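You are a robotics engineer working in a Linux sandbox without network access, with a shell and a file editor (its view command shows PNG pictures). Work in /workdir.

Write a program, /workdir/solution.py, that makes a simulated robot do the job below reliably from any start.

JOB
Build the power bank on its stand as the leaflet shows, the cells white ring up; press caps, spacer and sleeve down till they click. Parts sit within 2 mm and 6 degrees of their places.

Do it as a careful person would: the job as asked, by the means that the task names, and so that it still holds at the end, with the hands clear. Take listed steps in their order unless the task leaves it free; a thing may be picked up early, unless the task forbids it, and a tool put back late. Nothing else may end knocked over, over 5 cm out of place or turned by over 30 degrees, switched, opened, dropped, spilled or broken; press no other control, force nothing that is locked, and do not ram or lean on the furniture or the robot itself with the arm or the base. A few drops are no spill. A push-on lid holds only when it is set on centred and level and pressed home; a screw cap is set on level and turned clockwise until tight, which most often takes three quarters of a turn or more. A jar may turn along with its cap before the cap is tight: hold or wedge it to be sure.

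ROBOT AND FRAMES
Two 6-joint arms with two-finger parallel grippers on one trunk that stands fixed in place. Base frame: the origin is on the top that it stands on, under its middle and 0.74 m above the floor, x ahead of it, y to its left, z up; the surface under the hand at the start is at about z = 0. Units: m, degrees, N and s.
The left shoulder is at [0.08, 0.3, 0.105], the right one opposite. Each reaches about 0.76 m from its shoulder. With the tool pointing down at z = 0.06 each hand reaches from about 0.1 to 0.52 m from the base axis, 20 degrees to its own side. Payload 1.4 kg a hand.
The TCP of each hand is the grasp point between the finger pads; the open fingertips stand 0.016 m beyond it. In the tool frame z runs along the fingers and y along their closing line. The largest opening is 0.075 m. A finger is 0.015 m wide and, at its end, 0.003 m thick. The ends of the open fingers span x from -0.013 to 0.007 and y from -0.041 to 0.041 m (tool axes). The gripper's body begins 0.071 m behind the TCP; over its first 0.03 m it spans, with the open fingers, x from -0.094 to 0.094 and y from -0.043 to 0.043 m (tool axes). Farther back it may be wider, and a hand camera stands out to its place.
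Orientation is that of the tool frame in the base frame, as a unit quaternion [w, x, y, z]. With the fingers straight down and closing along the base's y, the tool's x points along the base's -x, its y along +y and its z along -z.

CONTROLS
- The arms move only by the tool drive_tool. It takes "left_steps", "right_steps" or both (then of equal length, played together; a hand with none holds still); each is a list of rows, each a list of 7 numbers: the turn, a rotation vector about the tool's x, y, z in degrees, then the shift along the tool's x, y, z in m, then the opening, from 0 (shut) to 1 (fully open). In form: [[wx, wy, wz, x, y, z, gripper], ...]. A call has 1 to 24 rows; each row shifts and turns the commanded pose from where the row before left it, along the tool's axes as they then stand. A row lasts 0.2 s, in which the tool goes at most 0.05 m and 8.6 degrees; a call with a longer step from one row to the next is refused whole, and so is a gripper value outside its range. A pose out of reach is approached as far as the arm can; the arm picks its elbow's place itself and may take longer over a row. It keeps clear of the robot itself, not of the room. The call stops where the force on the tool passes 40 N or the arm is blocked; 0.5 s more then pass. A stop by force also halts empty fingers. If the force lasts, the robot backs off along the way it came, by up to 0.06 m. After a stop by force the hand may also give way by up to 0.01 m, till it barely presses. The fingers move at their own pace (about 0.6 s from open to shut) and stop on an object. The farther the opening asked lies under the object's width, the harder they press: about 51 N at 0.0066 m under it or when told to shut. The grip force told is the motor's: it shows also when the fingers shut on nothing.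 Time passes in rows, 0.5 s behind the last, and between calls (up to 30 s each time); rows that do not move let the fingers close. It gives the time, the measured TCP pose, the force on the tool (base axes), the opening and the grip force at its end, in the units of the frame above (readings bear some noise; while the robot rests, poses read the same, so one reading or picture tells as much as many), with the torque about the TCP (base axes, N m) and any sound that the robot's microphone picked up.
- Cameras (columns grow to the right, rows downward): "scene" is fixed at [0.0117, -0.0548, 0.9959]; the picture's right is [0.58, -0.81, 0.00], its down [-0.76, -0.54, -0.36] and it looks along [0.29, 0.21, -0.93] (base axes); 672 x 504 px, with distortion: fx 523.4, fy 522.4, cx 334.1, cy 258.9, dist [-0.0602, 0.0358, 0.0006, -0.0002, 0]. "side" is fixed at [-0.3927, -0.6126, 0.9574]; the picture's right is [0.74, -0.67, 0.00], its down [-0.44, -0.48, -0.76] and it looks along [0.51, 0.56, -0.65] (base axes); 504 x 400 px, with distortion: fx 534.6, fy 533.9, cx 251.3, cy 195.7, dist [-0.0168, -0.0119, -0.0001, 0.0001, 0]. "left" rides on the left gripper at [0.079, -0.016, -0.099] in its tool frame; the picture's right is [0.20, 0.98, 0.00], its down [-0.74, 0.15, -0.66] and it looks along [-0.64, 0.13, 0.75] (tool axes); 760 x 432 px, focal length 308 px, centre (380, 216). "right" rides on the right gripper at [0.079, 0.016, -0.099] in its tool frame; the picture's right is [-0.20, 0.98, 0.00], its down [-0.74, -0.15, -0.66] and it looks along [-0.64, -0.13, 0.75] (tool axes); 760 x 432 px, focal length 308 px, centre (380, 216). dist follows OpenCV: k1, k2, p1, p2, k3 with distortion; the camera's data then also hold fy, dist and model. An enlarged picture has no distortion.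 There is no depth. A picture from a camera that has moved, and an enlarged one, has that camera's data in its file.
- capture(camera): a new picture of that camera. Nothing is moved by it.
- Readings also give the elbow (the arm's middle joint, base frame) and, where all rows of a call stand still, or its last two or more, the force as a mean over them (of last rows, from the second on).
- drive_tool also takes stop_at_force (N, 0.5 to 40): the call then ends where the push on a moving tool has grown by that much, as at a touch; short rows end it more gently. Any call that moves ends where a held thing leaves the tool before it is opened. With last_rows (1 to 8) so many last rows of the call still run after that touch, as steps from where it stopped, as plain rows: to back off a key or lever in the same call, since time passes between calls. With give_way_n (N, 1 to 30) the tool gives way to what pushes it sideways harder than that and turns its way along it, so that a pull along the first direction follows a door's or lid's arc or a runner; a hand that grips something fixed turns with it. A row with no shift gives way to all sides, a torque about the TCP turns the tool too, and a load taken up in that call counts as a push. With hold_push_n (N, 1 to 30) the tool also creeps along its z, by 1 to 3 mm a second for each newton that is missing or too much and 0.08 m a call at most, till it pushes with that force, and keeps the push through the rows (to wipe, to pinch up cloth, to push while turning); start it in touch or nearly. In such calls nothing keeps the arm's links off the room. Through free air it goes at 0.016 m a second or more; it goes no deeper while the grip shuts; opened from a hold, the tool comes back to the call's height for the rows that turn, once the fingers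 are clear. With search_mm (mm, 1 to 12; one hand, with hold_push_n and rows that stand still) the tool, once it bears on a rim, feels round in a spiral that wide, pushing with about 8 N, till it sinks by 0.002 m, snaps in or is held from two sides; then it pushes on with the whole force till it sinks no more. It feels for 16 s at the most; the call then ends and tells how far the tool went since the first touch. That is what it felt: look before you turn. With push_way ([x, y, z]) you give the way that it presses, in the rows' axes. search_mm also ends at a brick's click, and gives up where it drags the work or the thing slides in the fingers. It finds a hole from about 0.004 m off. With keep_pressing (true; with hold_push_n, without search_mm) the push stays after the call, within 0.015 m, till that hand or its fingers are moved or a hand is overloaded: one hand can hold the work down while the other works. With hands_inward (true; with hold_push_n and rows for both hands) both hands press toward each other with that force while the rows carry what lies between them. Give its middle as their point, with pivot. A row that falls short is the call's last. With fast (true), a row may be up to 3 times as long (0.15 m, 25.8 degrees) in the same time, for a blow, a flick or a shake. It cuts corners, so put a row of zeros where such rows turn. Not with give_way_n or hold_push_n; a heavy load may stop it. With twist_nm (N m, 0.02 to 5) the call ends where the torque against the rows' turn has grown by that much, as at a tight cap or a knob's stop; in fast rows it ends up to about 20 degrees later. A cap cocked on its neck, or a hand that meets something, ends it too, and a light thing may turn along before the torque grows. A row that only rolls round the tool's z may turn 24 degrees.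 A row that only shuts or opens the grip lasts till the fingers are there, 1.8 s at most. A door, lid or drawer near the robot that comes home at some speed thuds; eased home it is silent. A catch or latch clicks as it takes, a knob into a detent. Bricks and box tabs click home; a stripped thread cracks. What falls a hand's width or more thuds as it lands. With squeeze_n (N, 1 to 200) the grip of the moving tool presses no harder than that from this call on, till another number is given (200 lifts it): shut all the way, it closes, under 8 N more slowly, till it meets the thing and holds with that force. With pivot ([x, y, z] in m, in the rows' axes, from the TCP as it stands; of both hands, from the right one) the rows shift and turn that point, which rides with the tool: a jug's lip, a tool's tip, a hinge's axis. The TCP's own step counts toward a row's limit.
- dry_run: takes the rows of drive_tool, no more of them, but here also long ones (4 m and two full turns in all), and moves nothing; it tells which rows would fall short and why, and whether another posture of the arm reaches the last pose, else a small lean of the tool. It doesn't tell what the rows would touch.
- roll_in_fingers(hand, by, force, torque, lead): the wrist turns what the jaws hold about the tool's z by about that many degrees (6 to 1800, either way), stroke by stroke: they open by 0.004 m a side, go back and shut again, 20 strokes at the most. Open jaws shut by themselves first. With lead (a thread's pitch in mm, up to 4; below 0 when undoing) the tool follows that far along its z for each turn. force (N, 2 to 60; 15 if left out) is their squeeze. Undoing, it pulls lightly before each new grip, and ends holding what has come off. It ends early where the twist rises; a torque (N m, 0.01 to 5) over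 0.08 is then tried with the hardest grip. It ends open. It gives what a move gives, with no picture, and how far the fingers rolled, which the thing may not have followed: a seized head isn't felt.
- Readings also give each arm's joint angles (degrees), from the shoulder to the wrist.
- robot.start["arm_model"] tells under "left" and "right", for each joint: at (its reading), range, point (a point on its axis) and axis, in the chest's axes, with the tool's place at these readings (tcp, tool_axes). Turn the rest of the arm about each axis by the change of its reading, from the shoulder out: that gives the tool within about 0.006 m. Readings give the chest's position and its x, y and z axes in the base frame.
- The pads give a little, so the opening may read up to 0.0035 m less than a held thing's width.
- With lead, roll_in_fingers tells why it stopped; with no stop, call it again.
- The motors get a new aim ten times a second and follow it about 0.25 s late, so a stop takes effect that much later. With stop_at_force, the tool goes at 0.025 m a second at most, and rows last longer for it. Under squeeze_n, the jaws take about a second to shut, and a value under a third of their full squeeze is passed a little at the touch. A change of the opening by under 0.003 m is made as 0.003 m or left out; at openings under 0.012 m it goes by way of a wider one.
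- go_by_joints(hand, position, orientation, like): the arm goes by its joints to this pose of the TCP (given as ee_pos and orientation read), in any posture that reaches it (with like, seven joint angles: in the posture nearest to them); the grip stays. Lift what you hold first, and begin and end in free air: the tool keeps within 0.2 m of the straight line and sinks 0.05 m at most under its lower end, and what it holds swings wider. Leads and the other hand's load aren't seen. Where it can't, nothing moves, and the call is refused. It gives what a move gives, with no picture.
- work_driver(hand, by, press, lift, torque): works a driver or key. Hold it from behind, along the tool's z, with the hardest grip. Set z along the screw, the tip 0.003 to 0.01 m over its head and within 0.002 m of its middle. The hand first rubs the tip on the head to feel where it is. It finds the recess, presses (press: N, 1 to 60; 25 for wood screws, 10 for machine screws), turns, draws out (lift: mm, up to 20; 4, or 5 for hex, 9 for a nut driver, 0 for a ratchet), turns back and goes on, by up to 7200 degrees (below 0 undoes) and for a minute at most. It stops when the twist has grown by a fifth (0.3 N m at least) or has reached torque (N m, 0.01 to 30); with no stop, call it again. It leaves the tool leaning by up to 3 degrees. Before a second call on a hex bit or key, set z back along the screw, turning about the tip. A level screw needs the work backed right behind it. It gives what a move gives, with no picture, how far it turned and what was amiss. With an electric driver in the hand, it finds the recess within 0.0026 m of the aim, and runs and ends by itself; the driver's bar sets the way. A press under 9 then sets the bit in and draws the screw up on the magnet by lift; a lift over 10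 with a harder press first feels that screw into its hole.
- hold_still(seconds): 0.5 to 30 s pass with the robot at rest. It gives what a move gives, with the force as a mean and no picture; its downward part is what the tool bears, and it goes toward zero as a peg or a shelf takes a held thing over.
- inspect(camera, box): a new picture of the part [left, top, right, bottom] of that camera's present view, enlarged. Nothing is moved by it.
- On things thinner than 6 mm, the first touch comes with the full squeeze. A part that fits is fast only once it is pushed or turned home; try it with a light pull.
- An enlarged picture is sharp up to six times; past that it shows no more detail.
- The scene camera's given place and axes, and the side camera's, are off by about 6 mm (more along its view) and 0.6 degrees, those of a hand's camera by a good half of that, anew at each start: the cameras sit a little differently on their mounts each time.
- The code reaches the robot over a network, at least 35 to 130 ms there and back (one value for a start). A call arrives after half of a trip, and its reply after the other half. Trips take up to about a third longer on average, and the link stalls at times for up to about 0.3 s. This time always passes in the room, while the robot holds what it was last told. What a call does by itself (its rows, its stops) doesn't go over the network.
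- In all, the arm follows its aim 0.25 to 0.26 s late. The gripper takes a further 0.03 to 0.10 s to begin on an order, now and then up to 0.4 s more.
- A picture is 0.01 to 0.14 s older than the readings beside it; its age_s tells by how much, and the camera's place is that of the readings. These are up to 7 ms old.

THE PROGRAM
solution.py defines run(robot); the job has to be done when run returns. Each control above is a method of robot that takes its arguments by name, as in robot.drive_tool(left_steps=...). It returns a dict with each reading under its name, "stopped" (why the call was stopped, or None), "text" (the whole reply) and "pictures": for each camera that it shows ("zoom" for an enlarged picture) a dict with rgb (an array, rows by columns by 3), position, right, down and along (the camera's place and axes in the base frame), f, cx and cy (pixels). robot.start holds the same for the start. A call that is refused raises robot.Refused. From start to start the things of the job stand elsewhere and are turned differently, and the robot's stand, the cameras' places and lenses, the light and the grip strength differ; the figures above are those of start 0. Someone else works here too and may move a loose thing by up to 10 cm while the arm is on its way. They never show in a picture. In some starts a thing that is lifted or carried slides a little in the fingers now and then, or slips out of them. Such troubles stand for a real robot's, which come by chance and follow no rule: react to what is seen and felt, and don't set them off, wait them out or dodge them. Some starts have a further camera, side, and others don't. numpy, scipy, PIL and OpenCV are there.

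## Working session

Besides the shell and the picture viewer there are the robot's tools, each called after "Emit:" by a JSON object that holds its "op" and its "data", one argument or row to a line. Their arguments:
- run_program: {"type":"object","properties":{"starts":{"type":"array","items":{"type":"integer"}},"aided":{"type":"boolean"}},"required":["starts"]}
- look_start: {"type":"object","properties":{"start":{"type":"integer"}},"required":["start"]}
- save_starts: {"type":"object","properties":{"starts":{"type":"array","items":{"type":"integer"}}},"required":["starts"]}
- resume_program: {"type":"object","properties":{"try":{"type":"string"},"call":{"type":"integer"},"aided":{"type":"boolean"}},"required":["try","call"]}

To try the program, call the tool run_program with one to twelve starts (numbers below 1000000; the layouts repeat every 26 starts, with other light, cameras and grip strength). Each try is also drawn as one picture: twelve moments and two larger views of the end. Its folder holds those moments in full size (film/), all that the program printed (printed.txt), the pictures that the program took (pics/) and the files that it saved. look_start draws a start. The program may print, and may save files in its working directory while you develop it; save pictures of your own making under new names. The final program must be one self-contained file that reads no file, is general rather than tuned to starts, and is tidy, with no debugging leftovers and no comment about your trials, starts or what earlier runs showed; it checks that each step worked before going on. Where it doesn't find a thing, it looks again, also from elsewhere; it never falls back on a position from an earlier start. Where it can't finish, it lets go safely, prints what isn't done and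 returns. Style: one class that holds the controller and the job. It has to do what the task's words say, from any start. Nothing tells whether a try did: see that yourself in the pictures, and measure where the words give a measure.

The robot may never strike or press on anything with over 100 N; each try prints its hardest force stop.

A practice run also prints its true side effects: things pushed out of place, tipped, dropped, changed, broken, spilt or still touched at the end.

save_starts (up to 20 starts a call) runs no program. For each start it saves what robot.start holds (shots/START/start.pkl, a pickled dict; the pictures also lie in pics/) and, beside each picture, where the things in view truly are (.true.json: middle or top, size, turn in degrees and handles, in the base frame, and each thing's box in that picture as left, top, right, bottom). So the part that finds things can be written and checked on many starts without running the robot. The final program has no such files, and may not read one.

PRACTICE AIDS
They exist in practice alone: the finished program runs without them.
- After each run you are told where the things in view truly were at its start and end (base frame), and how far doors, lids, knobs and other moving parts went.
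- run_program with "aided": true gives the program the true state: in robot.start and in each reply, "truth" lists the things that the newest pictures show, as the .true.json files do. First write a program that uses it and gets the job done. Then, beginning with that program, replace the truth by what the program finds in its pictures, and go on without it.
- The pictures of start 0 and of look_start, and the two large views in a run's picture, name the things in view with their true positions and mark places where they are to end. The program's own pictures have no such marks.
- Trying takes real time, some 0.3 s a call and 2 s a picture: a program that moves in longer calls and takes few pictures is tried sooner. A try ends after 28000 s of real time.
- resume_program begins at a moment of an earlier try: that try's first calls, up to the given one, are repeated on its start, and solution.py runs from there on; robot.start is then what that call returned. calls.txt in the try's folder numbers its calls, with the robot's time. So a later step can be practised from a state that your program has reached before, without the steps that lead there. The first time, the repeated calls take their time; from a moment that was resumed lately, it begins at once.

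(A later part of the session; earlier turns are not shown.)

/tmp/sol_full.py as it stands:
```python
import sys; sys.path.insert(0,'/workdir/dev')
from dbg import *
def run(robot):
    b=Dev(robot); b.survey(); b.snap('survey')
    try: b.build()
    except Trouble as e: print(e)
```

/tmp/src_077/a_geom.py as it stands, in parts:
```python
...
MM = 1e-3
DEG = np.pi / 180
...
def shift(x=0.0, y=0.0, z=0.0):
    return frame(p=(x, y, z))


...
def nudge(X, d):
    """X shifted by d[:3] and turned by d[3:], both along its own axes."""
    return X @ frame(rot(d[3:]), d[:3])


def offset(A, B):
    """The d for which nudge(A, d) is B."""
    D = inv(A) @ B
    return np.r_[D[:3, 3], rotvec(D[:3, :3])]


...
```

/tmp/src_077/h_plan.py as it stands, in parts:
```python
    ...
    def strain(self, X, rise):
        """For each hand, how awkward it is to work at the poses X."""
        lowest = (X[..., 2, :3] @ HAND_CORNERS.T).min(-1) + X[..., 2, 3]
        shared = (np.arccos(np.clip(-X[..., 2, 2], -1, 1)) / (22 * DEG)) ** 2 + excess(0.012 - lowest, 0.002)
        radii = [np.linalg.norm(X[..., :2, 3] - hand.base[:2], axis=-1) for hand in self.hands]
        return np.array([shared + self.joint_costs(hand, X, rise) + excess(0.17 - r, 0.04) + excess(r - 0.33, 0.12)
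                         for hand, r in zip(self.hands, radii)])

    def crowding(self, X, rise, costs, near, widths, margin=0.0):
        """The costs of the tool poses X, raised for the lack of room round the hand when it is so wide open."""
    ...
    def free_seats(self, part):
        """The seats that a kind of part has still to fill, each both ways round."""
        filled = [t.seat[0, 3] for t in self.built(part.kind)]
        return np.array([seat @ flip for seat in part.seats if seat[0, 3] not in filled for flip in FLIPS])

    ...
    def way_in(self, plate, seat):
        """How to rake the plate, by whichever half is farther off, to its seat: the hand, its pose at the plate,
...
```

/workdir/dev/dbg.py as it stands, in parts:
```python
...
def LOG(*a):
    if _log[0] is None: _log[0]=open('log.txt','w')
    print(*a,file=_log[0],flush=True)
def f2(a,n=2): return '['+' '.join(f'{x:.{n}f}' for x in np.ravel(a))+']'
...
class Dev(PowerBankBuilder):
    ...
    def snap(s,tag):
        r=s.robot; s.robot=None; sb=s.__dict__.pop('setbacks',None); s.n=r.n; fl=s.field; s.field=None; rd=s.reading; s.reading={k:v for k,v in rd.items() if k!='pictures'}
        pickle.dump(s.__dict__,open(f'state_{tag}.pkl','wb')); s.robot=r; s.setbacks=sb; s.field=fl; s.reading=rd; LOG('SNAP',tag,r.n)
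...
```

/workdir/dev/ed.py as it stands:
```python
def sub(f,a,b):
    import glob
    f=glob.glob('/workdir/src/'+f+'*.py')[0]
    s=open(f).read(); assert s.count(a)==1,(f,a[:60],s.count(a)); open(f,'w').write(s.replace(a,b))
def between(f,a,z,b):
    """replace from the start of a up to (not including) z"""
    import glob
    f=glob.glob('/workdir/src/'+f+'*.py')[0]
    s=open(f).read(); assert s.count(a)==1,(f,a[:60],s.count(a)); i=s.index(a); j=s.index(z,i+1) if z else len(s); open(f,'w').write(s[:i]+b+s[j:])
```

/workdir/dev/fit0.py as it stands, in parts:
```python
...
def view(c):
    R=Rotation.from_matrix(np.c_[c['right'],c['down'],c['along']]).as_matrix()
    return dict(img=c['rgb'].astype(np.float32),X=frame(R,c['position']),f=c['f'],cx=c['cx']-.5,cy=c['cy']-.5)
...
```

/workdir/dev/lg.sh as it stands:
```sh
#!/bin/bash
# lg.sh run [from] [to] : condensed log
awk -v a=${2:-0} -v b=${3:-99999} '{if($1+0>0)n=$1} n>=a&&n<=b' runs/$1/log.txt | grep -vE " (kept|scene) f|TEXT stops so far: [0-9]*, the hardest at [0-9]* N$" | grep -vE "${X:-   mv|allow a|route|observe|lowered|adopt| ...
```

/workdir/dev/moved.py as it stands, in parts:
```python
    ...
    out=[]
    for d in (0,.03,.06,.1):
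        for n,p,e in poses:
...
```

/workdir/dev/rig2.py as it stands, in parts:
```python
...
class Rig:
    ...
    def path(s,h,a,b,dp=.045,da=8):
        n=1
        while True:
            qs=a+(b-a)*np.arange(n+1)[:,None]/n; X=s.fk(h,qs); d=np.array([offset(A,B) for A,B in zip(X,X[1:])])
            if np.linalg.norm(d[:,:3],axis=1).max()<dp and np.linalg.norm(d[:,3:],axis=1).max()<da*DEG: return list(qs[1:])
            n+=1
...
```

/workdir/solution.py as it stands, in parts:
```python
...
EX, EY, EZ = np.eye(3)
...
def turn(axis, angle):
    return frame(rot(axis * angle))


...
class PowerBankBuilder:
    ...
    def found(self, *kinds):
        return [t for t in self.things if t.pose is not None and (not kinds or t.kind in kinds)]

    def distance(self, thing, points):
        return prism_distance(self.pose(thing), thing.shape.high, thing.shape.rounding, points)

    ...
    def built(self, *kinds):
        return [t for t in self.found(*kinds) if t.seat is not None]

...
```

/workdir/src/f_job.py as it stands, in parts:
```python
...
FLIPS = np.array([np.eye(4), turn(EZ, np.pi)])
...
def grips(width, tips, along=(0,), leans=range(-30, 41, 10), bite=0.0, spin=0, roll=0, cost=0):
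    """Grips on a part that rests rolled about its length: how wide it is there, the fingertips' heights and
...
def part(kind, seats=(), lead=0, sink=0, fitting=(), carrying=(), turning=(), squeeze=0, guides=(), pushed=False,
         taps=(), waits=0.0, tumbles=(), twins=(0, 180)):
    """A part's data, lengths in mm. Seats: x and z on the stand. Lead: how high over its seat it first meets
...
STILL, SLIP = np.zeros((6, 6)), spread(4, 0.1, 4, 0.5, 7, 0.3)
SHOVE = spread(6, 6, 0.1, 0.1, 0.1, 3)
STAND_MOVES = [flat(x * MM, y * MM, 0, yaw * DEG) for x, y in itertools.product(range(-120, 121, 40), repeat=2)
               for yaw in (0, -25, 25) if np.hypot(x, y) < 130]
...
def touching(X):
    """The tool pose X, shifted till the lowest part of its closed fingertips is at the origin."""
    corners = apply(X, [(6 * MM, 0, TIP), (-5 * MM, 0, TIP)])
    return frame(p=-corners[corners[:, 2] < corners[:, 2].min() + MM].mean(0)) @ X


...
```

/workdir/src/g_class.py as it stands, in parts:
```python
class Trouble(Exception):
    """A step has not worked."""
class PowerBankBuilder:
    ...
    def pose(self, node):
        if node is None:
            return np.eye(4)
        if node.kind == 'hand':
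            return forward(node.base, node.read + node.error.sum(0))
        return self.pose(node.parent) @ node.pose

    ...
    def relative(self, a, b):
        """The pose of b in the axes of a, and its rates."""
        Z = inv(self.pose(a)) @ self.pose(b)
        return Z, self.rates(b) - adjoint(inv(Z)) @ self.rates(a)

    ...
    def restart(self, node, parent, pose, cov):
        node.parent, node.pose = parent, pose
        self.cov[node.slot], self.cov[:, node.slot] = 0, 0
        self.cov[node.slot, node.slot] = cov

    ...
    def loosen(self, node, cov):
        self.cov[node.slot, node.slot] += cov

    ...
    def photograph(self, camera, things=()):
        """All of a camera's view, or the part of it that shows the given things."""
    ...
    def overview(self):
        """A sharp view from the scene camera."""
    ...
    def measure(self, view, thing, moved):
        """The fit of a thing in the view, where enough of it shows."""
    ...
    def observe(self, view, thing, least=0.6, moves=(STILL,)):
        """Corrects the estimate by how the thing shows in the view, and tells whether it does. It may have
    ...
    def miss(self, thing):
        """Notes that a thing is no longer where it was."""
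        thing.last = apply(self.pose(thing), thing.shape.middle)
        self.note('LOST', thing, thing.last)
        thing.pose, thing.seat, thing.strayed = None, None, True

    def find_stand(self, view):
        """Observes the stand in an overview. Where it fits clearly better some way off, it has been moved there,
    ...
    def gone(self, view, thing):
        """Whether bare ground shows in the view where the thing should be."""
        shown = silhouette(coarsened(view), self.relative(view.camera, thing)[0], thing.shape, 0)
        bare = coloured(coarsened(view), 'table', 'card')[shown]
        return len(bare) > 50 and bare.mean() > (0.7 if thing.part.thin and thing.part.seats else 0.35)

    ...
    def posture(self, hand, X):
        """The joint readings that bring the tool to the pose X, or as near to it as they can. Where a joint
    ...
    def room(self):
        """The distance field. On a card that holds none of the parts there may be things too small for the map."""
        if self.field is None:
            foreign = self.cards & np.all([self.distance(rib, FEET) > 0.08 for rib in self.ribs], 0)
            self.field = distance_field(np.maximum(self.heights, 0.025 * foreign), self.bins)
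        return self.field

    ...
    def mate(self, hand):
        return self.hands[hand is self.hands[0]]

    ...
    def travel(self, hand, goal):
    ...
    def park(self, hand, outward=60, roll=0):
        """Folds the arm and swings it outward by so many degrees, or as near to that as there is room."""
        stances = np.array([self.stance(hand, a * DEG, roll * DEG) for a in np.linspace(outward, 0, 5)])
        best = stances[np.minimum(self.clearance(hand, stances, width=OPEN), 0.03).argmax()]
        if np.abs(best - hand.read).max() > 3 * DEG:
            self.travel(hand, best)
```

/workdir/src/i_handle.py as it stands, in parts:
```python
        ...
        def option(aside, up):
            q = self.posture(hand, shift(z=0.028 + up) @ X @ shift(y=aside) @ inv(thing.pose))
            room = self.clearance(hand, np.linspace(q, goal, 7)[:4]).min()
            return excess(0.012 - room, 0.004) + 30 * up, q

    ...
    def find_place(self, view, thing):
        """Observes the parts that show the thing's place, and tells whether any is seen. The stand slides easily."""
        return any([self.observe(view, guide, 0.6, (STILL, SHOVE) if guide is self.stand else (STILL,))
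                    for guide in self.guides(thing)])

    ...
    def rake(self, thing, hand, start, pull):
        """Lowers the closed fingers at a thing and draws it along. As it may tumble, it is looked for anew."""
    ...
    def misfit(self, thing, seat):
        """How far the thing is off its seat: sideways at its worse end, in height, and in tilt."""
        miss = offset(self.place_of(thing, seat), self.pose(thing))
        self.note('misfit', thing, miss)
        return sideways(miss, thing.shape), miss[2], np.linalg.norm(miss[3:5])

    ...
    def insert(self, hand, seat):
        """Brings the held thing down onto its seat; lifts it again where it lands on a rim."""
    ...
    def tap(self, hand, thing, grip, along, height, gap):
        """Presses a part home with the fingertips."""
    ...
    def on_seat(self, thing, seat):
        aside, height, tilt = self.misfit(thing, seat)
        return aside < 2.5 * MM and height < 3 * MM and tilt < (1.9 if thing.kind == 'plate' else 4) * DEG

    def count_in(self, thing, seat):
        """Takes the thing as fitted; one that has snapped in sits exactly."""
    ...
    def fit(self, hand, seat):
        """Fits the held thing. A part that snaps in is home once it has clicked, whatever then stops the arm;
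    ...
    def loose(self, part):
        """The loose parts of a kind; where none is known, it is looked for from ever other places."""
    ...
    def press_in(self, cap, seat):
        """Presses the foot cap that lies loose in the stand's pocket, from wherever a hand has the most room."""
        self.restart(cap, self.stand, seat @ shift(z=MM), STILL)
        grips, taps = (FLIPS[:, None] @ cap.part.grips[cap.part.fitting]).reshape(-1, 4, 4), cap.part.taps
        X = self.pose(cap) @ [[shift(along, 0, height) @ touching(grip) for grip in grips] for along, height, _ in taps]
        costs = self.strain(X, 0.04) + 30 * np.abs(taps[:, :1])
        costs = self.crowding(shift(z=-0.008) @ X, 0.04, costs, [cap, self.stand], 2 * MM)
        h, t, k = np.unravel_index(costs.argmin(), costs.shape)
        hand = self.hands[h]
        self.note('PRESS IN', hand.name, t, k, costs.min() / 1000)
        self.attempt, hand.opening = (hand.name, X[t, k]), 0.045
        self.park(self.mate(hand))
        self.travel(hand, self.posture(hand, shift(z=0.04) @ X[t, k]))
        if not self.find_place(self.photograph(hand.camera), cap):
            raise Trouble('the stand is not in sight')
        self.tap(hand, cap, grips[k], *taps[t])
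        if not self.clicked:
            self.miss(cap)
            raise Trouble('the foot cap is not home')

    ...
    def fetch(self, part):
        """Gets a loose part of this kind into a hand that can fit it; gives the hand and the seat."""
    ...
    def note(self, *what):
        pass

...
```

```bash
cd /workdir && cat > /tmp/e2.py <<'EOF'
import sys; sys.path.insert(0,'/workdir/dev')
from ed import *
between('g','''    def find_stand(self, view):''','''    def gone(self''','''    def find_stand(self, view):
        """Observes the stand in an overview. Where it fits clearly better some way off, it has been moved there,
        with all that is built on it."""
        def rated(X, moved):
            stand.pose = X
            if not (fit := self.measure(view, stand, moved)):
                return Record(score=0, pose=X)
            move = offset(self.relative(view.camera, stand)[0], fit.pose)
            return Record(score=fit.match * min(fit.share / 0.5, 1), pose=nudge(X, move * [1, 1, 0, 0, 0, 1]))

        stand, home = self.stand, self.stand.pose
        best = Record(score=max(rated(home, STILL).score + 0.15, 0.65), pose=home)
        if best.score < 0.95:
            options = sorted((rated(home @ move, 2 * SHOVE) for move in STAND_MOVES), key=lambda o: o.score)
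            best = max([best] + [rated(option.pose, SHOVE / 4) for option in options[-4:]], key=lambda o: o.score)
        stand.pose = best.pose
        self.note('stand', best.score / 1000, offset(home, best.pose))
        if best.pose is not home:
            self.loosen(stand, SHOVE / 4)
        return self.observe(view, stand, 0.62, (STILL, SHOVE))

''')
EOF
python3 /tmp/e2.py && cd dev && export OMP_NUM_THREADS=1 && sed -i 's/for d in (0,.03,.06,.1):/for d in (0,.015,.03,.06,.1,.3):/' moved.py && (timeout 570 python3 moved.py 13 | tail -50)
```

```text
060_start130 1016 built 13 m0.80 s0.72 + + + + + - 9.4s
060_start130 925 built 13 m0.80 s0.72 + + + + + - 9.1s
060_start132 615 built 12 m0.82 s0.62 + + + + + - 8.7s
060_start133 732 built 13 m0.76 s0.73 + + + + + - 8.7s
060_start148 887 built 13 m0.94 s0.71 + + + + + - 7.3s
060_start149 409 built 1 m0.01 s0.67 (-) - - - - - 5.3s
060_start150 771 built 12 m0.95 s0.61 + + + + + - 8.5s
060_start151 897 built 13 m0.84 s0.62 + + + + + - 6.4s
060_start152 1165 built 13 m0.73 s0.72 + + + + + - 7.9s
060_start152 801 built 13 m0.93 s0.72 + + + + + - 8.4s
060_start153 579 built 13 m0.96 s0.60 + + + + + - 7.7s
060_start154 1225 built 13 m0.95 s0.72 + + + + + - 7.6s
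```

```bash
cd /workdir && cmp solution.py dev/fallback_076.py && echo "solution = verified build"; grep -n "def find_stand" -A24 src/g_class.py; grep -n STAND_MOVES -A1 src/f_job.py; grep -n find_stand src/i_handle.py; ps aux | grep moved | head -3
```

```text
solution = verified build
385:    def find_stand(self, view):
386-        """Observes the stand in an overview. Where it fits clearly better some way off, it has been moved there,
387-        with all that is built on it."""
388-        def rated(X, moved):
389-            stand.pose = X
390-            if not (fit := self.measure(view, stand, moved)):
391-                return Record(score=0, pose=X)
392-            move = offset(self.relative(view.camera, stand)[0], fit.pose)
393-            return Record(score=fit.match * min(fit.share / 0.5, 1), pose=nudge(X, move * [1, 1, 0, 0, 0, 1]))
394-
395-        stand, home = self.stand, self.stand.pose
396-        best = Record(score=max(rated(home, STILL).score + 0.15, 0.65), pose=home)
397-        if best.score < 0.95:
398-            options = sorted((rated(home @ move, 2 * SHOVE) for move in STAND_MOVES), key=lambda o: o.score)
399-            best = max([best] + [rated(option.pose, SHOVE / 4) for option in options[-4:]], key=lambda o: o.score)
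400-        stand.pose = best.pose
401-        self.note('stand', best.score / 1000, offset(home, best.pose))
402-        if best.pose is not home:
403-            self.loosen(stand, SHOVE / 4)
404-        return self.observe(view, stand, 0.62, (STILL, SHOVE))
405-
406-    def gone(self, view, thing):
407-        """Whether bare ground shows in the view where the thing should be."""
408-        shown = silhouette(coarsened(view), self.relative(view.camera, thing)[0], thing.shape, 0)
409-        bare = coloured(coarsened(view), 'table', 'card')[shown]
125:STAND_MOVES = [flat(x * MM, y * MM, 0, yaw * DEG) for x, y in itertools.product(range(-120, 121, 40), repeat=2)
126-               for yaw in (0, -25, 25) if np.hypot(x, y) < 130]
583:                self.find_stand(views[-1])
agent     9560  0.0  0.0   4320  2664 ?        S    17:39   0:00 grep moved
```

```bash
cd /workdir && cd dev && export OMP_NUM_THREADS=1 && (nohup python3 moved.py 7 > /tmp/moved.out 2>&1 &) ; cd /workdir; X="   mv|every row|route|observe|lowered" dev/lg.sh 084_start255 | head -60; tail -5 runs/077_start255/printed.txt
```

```text
3 LOST foot cap [247 475 18]
SNAP search15 15
15 rough foot cap [233 281 12]
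   TRUTH foot cap [232 282 20] z [0.015, 0.025] yaw 172.0 tilt 0 | est [233 288 6] yaw -10 tilt 177
SNAP close22 22
22 identify foot cap 176:0/0 3:0/0 2:740/93 177:534/89 0r:0/0 180r:0/0 166:426/88 13:730/92 7:729/93 172:532/89
22 IDENT True
   TRUTH foot cap [232 282 20] z [0.015, 0.025] yaw 172.0 tilt 0 | est [227 279 20] yaw -9 tilt 4
SNAP recovered 22
22 misfit foot cap [2.5 2.0 1.0 -1.0 5.5 179.8] F []
22 misfit foot cap [-2.5 -2.0 1.0 3.5 0.6 -0.1] F []
22 PLAN foot cap [227 280 15] tilt 4 left w29 skew [0 0] tip [0 0 3] lean -1 roll 4 cost 0.2 seat 0/-1
33 width foot cap 0.00
37 LOST foot cap [222 276 32]
37 TROUBLE the foot cap was not gripped well
SNAP search50 50
50 rough foot cap [232 282 12]
   TRUTH foot cap [232 282 20] z [0.015, 0.025] yaw 172.0 tilt 0 | est [231 286 6] yaw -11 tilt 178
SNAP close57 57
57 identify foot cap 177:0/0 2:0/0 0r:0/0 180r:0/0 0r:757/91 180:0/0 0:0/0 1:711/91 178:501/85
57 IDENT True
   TRUTH foot cap [232 282 20] z [0.015, 0.025] yaw 172.0 tilt 0 | est [223 277 20] yaw 171 tilt 3
57 misfit foot cap [5.8 5.1 0.8 -2.5 -0.7 0.1] F []
57 misfit foot cap [-5.8 -5.1 0.8 -1.0 4.0 -179.8] F []
57 PLAN foot cap [223 277 15] tilt 3 left w29 skew [0 0] tip [0 0 4] lean -21 roll 3 cost 3.4 seat 0/-1
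59 LOST foot cap [223 277 20]
59 TROUBLE the foot cap is not where it was
SNAP search72 72
72 rough foot cap [107 359 29]
72 rough foot cap [320 -258 12]
   TRUTH foot cap [232 282 20] z [0.015, 0.025] yaw 172.0 tilt 0 | est [329 -262 9] yaw 178 tilt 166
SNAP close79 79
79 identify foot cap 165:0/36 14:85/68 151:73/61 28:94/63 148:67/64 31:88/65 0r:50/58 180r:46/59 30:98/65 149:77/64 25:88/62 154:1
79 IDENT False
   TRUTH foot cap [232 282 20] z [0.015, 0.025] yaw 172.0 tilt 0 | est [294 -245 28] yaw 178 tilt 155
79 rough foot cap [229 284 13]
   TRUTH foot cap [232 282 20] z [0.015, 0.025] yaw 172.0 tilt 0 | est [229 285 11] yaw -14 tilt 171
SNAP close89 89
89 identify foot cap 170:205/76 9:196/92 0r:0/0 180r:0/0 0r:534/88 175:226/79 4:415/93 0:474/86 179:363/84
89 IDENT True
   TRUTH foot cap [232 282 20] z [0.015, 0.025] yaw 172.0 tilt 0 | est [225 278 19] yaw 172 tilt 1
89 misfit foot cap [2.8 4.6 0.1 -0.5 -0.1 0.9] F []
89 misfit foot cap [-2.8 -4.6 0.1 -0.1 0.7 -179.1] F []
89 PLAN foot cap [225 278 14] tilt 1 left w29 skew [0 0] tip [32 0 3] lean 10 roll 1 cost 5.8 seat 0/-1
97 width foot cap 0.00
101 LOST foot cap [215 277 30]
101 TROUBLE the foot cap was not gripped well
SNAP search114 114
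114 rough foot cap [230 285 13]
   TRUTH foot cap [232 281 20] z [0.015, 0.025] yaw 172.0 tilt 0 | est [230 282 12] yaw -14 tilt 170
SNAP close122 122
122 identify foot cap 169:215/75 10:357/85 0r:0/0 180r:0/0 0r:558/89 2:510/90 177:375/86 2:514/91 177:385/87
122 IDENT True
   TRUTH foot cap [232 281 20] z [0.015, 0.025] yaw 172.0 tilt 0 | est [225 278 19] yaw 172 tilt 1
122 misfit foot cap [2.5 5.1 0.2 0.9 0.5 1.1] F []
122 misfit foot cap [-2.5 -5.1 0.2 0.8 -1.3 -178.9] F []
122 PLAN foot cap [225 277 14] tilt 1 left w29 skew [0 0] tip [-32 0 4] lean -19 roll -1 cost 10.7 seat 0/-1
122 WAYOUT foot cap 2.55 left [26 -97 0]
132 raked [-0.14 0.65 0.10 0.50 -0.20 -0.14] -0.30
133 LOST foot cap [249 181 32]
foot cap: a place cannot be seen from close by
foot cap: the foot cap cannot be brought to the stand
foot cap: the left arm would meet the robot
Giving up: the foot cap could not be fitted.
Not fitted: foot cap, plate, spacer, cell, bridge, board, sleeve, top cap, dust cap.
```

```bash
cd /workdir && cat > /tmp/e3.py <<'EOF'
import sys; sys.path.insert(0,'/workdir/dev')
from ed import *
between('i','''    def coax(self, part):''','''    def fetch(self''','''    def nearest_seat(self, thing):
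        return min(self.free_seats(thing.part), key=lambda seat: self.misfit(thing, seat)[0])

    def coax(self, part):
        """Rakes a part that lies askew in the foot cap, whose walls keep the fingers from its edges, to its seat."""
        for _ in range(3):
            thing = self.loose(part)[0]
            aside, _, tilt = self.misfit(thing, seat := self.nearest_seat(thing))
            if self.on_seat(thing, seat) or aside > 0.02 or tilt > 40 * DEG:
                return
            self.rake(thing, *self.way_in(thing, seat))

    def press_in(self, cap):
        """Presses a foot cap that lies in the stand's dark pocket, from wherever a hand has the most room."""
        aside, height, tilt = self.misfit(cap, seat := self.nearest_seat(cap))
        if aside > 0.01 or height > 3.5 * MM or tilt > 8 * DEG:
            return
        self.restart(cap, self.stand, seat @ shift(z=MM), STILL)
        if self.clicked:
            return
        holds, taps = (FLIPS[:, None] @ cap.part.grips[cap.part.fitting]).reshape(-1, 4, 4), cap.part.taps
        X = self.pose(cap) @ [[shift(along, 0, up) @ touching(grip) for grip in holds] for along, up, _ in taps]
        costs = self.strain(X, 0.04) + 30 * np.abs(taps[:, :1])
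        costs = self.crowding(shift(z=-0.008) @ X, 0.04, costs, [cap, self.stand], 2 * MM)
        h, t, k = np.unravel_index(costs.argmin(), costs.shape)
        hand = self.hands[h]
        self.note('PRESS IN', hand.name, t, k, costs.min() / 1000)
        self.failures.append((hand.name, X[t, k]))
        self.park(self.mate(hand))
        hand.opening = 0.045
        self.travel(hand, self.posture(hand, shift(z=0.04) @ X[t, k]))
        if not self.find_place(self.photograph(hand.camera), cap):
            raise Trouble('the stand is not in sight')
        self.tap(hand, cap, holds[k], *taps[t])
        if not self.clicked:
            self.miss(cap)

    def fallen_home(self, part):
        """Counts in a part that is seen on a free seat and has clicked or needs no press; tells if there is one."""
        if part.kind == 'foot cap':
            self.press_in(self.loose(part)[0])
        if part.kind == 'plate':
            self.coax(part)
        for thing, seat in itertools.product(self.loose(part), self.free_seats(part)):
            if (self.clicked if part.snaps else thing.strayed) and self.on_seat(thing, seat):
                self.count_in(thing, seat)
                return True
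        return False

''')
EOF
python3 /tmp/e3.py; sed -n 1,12p src/h_plan.py; grep -n "failures" src/*.py; cat /tmp/moved.out | tail -5
```

```text
    # ------------------------------------------------------------ choosing grips

    def joint_costs(self, hand, X, rise):
        """How near to its limits the arm comes as it lowers the tool to the poses X from so much higher."""
        q = np.array([inverse(hand.base, shift(z=z) @ X) for z in {0, rise}]) - hand.error.sum(0)
        room, elbow = slack(q).min(0), np.nan_to_num(q[..., 2]).min(0)
        costs = 50 * (room < 2.5 * DEG) + excess(9 * DEG - room, 4 * DEG) + excess(-35 * DEG - elbow, 10 * DEG)
        costs += excess(-np.sign(hand.base[1]) * np.nan_to_num(q[0, ..., 0]) - 92 * DEG, 7 * DEG)
        for Y in (Y for name, Y in self.failures if name == hand.name):
            costs += 6 * np.exp(-np.sum(((X - Y) / [0.3, 0.3, 0.3, 0.03]) ** 2, (-1, -2)))
        return costs

src/g_class.py:21:        self.field, self.clicked, self.failures, self.attempt, self.caution = None, False, [], None, CAUTION
src/h_plan.py:9:        for Y in (Y for name, Y in self.failures if name == hand.name):
src/h_plan.py:125:        fumbles = sum(self.distance(thing, X[:3, 3]) < 0.025 for _, X in self.failures)
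src/i_handle.py:541:        self.failures.append((hand.name, X[t, k]))
src/i_handle.py:630:        self.failures += [self.attempt] * bool(self.attempt)
```

```bash
cd /workdir && cat > /tmp/e4.py <<'EOF'
import sys; sys.path.insert(0,'/workdir/dev')
from ed import *
sub('i','''        self.failures.append((hand.name, X[t, k]))
        self.park(self.mate(hand))
        hand.opening = 0.045
''','''        self.attempt, hand.opening = (hand.name, X[t, k]), 0.045
        self.park(self.mate(hand))
''')
sub('i','''        if not self.clicked:
            self.miss(cap)

''','''        if not self.clicked:
            self.failures.append(self.attempt)
            self.miss(cap)

''')
EOF
python3 /tmp/e4.py; sleep 200; cat /tmp/moved.out | tail -25; ps aux | grep moved.py | head -2
```

```text
060_start130 1016 built 13 m0.80 s0.72 + + + + + - 7.9s
060_start130 569 built 12 m0.80 s0.72 + + + + + - 7.2s
060_start130 948 built 13 m0.82 s0.72 + + + + + - 7.4s
060_start131 684 built 13 m0.96 s0.71 + + + + + - 6.8s
060_start132 769 built 13 m0.84 s0.62 + + + + + - 8.1s
agent     9627  0.0  0.0   4324  2632 ?        S    17:43   0:00 grep moved.py
```

```bash
cd /workdir && pkill -f moved.py; cp dev/sol_res.py solution.py; cat dev/sol_full.py dev/sol_short.py; tail -3 /tmp/moved.out
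```

```text
import sys; sys.path.insert(0,'/workdir/dev')
from dbg import *
class Full(Dev):
    def build(s): s.snap('survey'); super().build()
def run(robot):
    Full(robot).run()
import sys; sys.path.insert(0,'/workdir/dev')
from dbg import *
class Short(Dev):
    def wanted(s): return super().wanted()[:1] if len(s.built()) < 3 else []
    def build(s): s.snap('survey'); s.troubles += 8; super().build()
    def find_place(s,view,thing):
        r=super().find_place(view,thing); s.true(s.stand); return r
def run(robot):
    Short(robot).run()
060_start130 948 built 13 m0.82 s0.72 + + + + + - 7.4s
060_start131 684 built 13 m0.96 s0.71 + + + + + - 6.8s
060_start132 769 built 13 m0.84 s0.62 + + + + + - 8.1s
```

Emit:
{"op": "resume_program", "data": {
  "try": "077_start255",
  "call": 106,
  "aided": true
}}

```text
start 255: the program ran to its end; ended at 227 s after 72 calls; force stops 0; side effects: none; picture: runs/085_start255/film.png
truly, at the start (base frame, m): steel assembly stand middle [0.232, 0.281, 0.009], turned 172.0 degrees; copper contact plate middle [0.298, 0.466, 0.015], turned -100.0 degrees; purple round cell middle [0.054, 0.069, 0.033], turned 85.0 degrees; purple round cell middle [0.1, -0.079, 0.033], turned 6.0 degrees; purple round cell middle [0.367, 0.304, 0.033], turned 6.0 degrees; purple round cell middle [0.489, 0.0, 0.033], turned -167.0 degrees; purple round cell middle [0.422, 0.188, 0.033], turned -131.0 degrees; red cell bridge middle [0.427, 0.295, 0.008], turned 70.0 degrees; green charger board middle [0.408, 0.448, 0.018], turned -100.0 degrees; black foot cap middle [0.243, 0.476, 0.018], turned -100.0 degrees; white cell spacer middle [0.157, 0.092, 0.011], turned -6.0 degrees; blue metal sleeve middle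 [0.424, 0.026, 0.043], turned -83.0 degrees; grey top cap middle [0.44, 0.168, 0.004], turned 47.0 degrees; orange dust cap middle [0.18, 0.135, 0.005], turned 46.0 degrees; orange dust cap middle [0.241, -0.032, 0.005], turned -23.0 degrees; teal phone back middle [0.324, -0.29, 0.031], turned -90.0 degrees
truly, at the end (base frame, m): steel assembly stand middle [0.232, 0.281, 0.009], turned 172.0 degrees; copper contact plate middle [0.231, 0.281, 0.021], turned 172.0 degrees; purple round cell middle [0.054, 0.069, 0.033], turned 85.0 degrees; purple round cell middle [0.1, -0.079, 0.033], turned 6.0 degrees; purple round cell middle [0.367, 0.304, 0.033], turned 6.0 degrees; purple round cell middle [0.489, 0.0, 0.033], turned -167.0 degrees; purple round cell middle [0.422, 0.188, 0.033], turned -131.0 degrees; red cell bridge middle [0.427, 0.295, 0.008], turned 70.0 degrees; green charger board middle [0.408, 0.448, 0.018], turned -100.0 degrees; black foot cap middle [0.232, 0.281, 0.019], turned 172.0 degrees; white cell spacer middle [0.157, 0.092, 0.011], turned -6.0 degrees; blue metal sleeve middle [0.424, 0.026, 0.043], turned -83.0 degrees; grey top cap middle [0.44, 0.168, 0.004], turned 47.0 degrees; orange dust cap middle [0.18, 0.135, 0.005], turned 46.0 degrees; orange dust cap middle [0.241, -0.032, 0.005], turned -23.0 degrees; long parts board middle [0.326, 0.462, 0.007], turned -100.0 degrees
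```

```bash
cd /workdir && X="   mv|every row|route|observe|lowered" dev/lg.sh 085_start255 | head -32; cat > dev/sol_shift.py <<'EOF'
import sys; sys.path.insert(0,'/workdir/dev')
from dbg import *
class Shifted(Dev):
    """the stand's ESTIMATE is displaced once, as if the stand had been moved; stops two parts later"""
    rng=np.random.default_rng(); done=False; stage=None
    def wanted(s): return super().wanted() if len(s.built())-1 < s.stage+2 else []
    def build(s):
        s.stage=int(s.rng.choice([0,1,2,3,4,5,8,9,10,11,12])); LOG('STAGE',s.stage); s.snap('survey'); s.troubles+=6; super().build()
    def take(s,hand,thing,*a):
        super().take(hand,thing,*a)
        if not s.done and len(s.built())-1==s.stage:
            s.done=True; home=s.stand.pose
            for _ in range(200):
                d=s.rng.uniform(.025,.1); a=s.rng.uniform(0,7); X=shift(d*np.cos(a),d*np.sin(a))@home@turn(EZ,s.rng.normal()*8*DEG)
                if .17<min(np.linalg.norm(X[:2,3]-h.base[:2]) for h in s.hands)<.36 and all(s.distance(t,X[:3,3])>.06 for t in s.found() if t.parent is None and t is not s.stand): break
            s.stand.pose=X; LOG(s.robot.n,'INJECT shift',thing.kind,f2(offset(home,X)/U,0)); print('shift at',s.stage,thing.kind,f2(offset(home,X)/U,0))
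def run(robot):
    Shifted(robot).run()
EOF
cp dev/sol_shift.py solution.py
```

```text
3 LOST foot cap [247 475 18]
15 stand 0.87 [0.00 0.00 0.00 0.00 0.00 0.00]
SNAP search15 15
15 rough foot cap [231 278 13]
   TRUTH foot cap [232 282 20] z [0.015, 0.025] yaw 172.0 tilt 0 | est [232 287 6] yaw -10 tilt 177
SNAP close22 22
22 identify foot cap 177:0/0 2:0/0 7:535/92 172:314/86 0r:0/0 180r:0/0 0r:782/91 1:721/91 178:516/86 1:723/91 178:510/85
22 IDENT True
   TRUTH foot cap [232 282 20] z [0.015, 0.025] yaw 172.0 tilt 0 | est [227 278 20] yaw 170 tilt 2
SNAP recovered 22
22 misfit foot cap [2.8 3.4 0.9 -2.3 -0.7 -0.3] F []
22 misfit foot cap [-2.8 -3.4 0.9 1.2 -3.6 179.6] F []
22 misfit foot cap [2.8 3.4 0.9 -2.3 -0.7 -0.3] F []
22 PRESS IN left 0 27 0.00
34 press 0.00 12.40 36.56
36 press 2.50 13.90 36.49
38 press 5.00 16.80 36.15
   TEXT heard: snap
40 press 7.50 18.30 35.25
45 misfit foot cap [0.0 0.0 1.0 0.0 0.0 0.0] F []
45 misfit plate [-40.6 -193.5 -6.2 -0.1 -0.1 -91.7] F []
45 misfit plate [40.6 193.5 -6.2 0.1 -0.1 88.3] F []
45 misfit plate [40.6 193.5 -6.2 0.1 -0.1 88.3] F []
45 misfit plate [40.6 193.5 -6.2 0.1 -0.1 88.3] F []
45 PLAN plate [301 465 13] tilt 0 left w21 skew [0 0] tip [0 0 -1] lean 0 roll 0 cost 0.0 seat 0/-1
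51 width plate 20.80
52 regard 0.00 0.08 28.25
59 align plate [-2.28 -1.31 -0.00 -0.22 0.62 -0.11] 2.67
62 align plate [-0.22 -0.33 -0.00 0.13 0.01 -0.19] 0.54
64 misfit plate [-0.6 -1.0 7.6 0.1 0.1 -0.3] F [0.5]
66 misfit plate [0.1 -0.9 7.6 0.0 0.6 -0.2] F [5.4]
67 misfit plate [-0.2 -0.3 7.7 0.1 0.5 -0.1] F [5.4]
```

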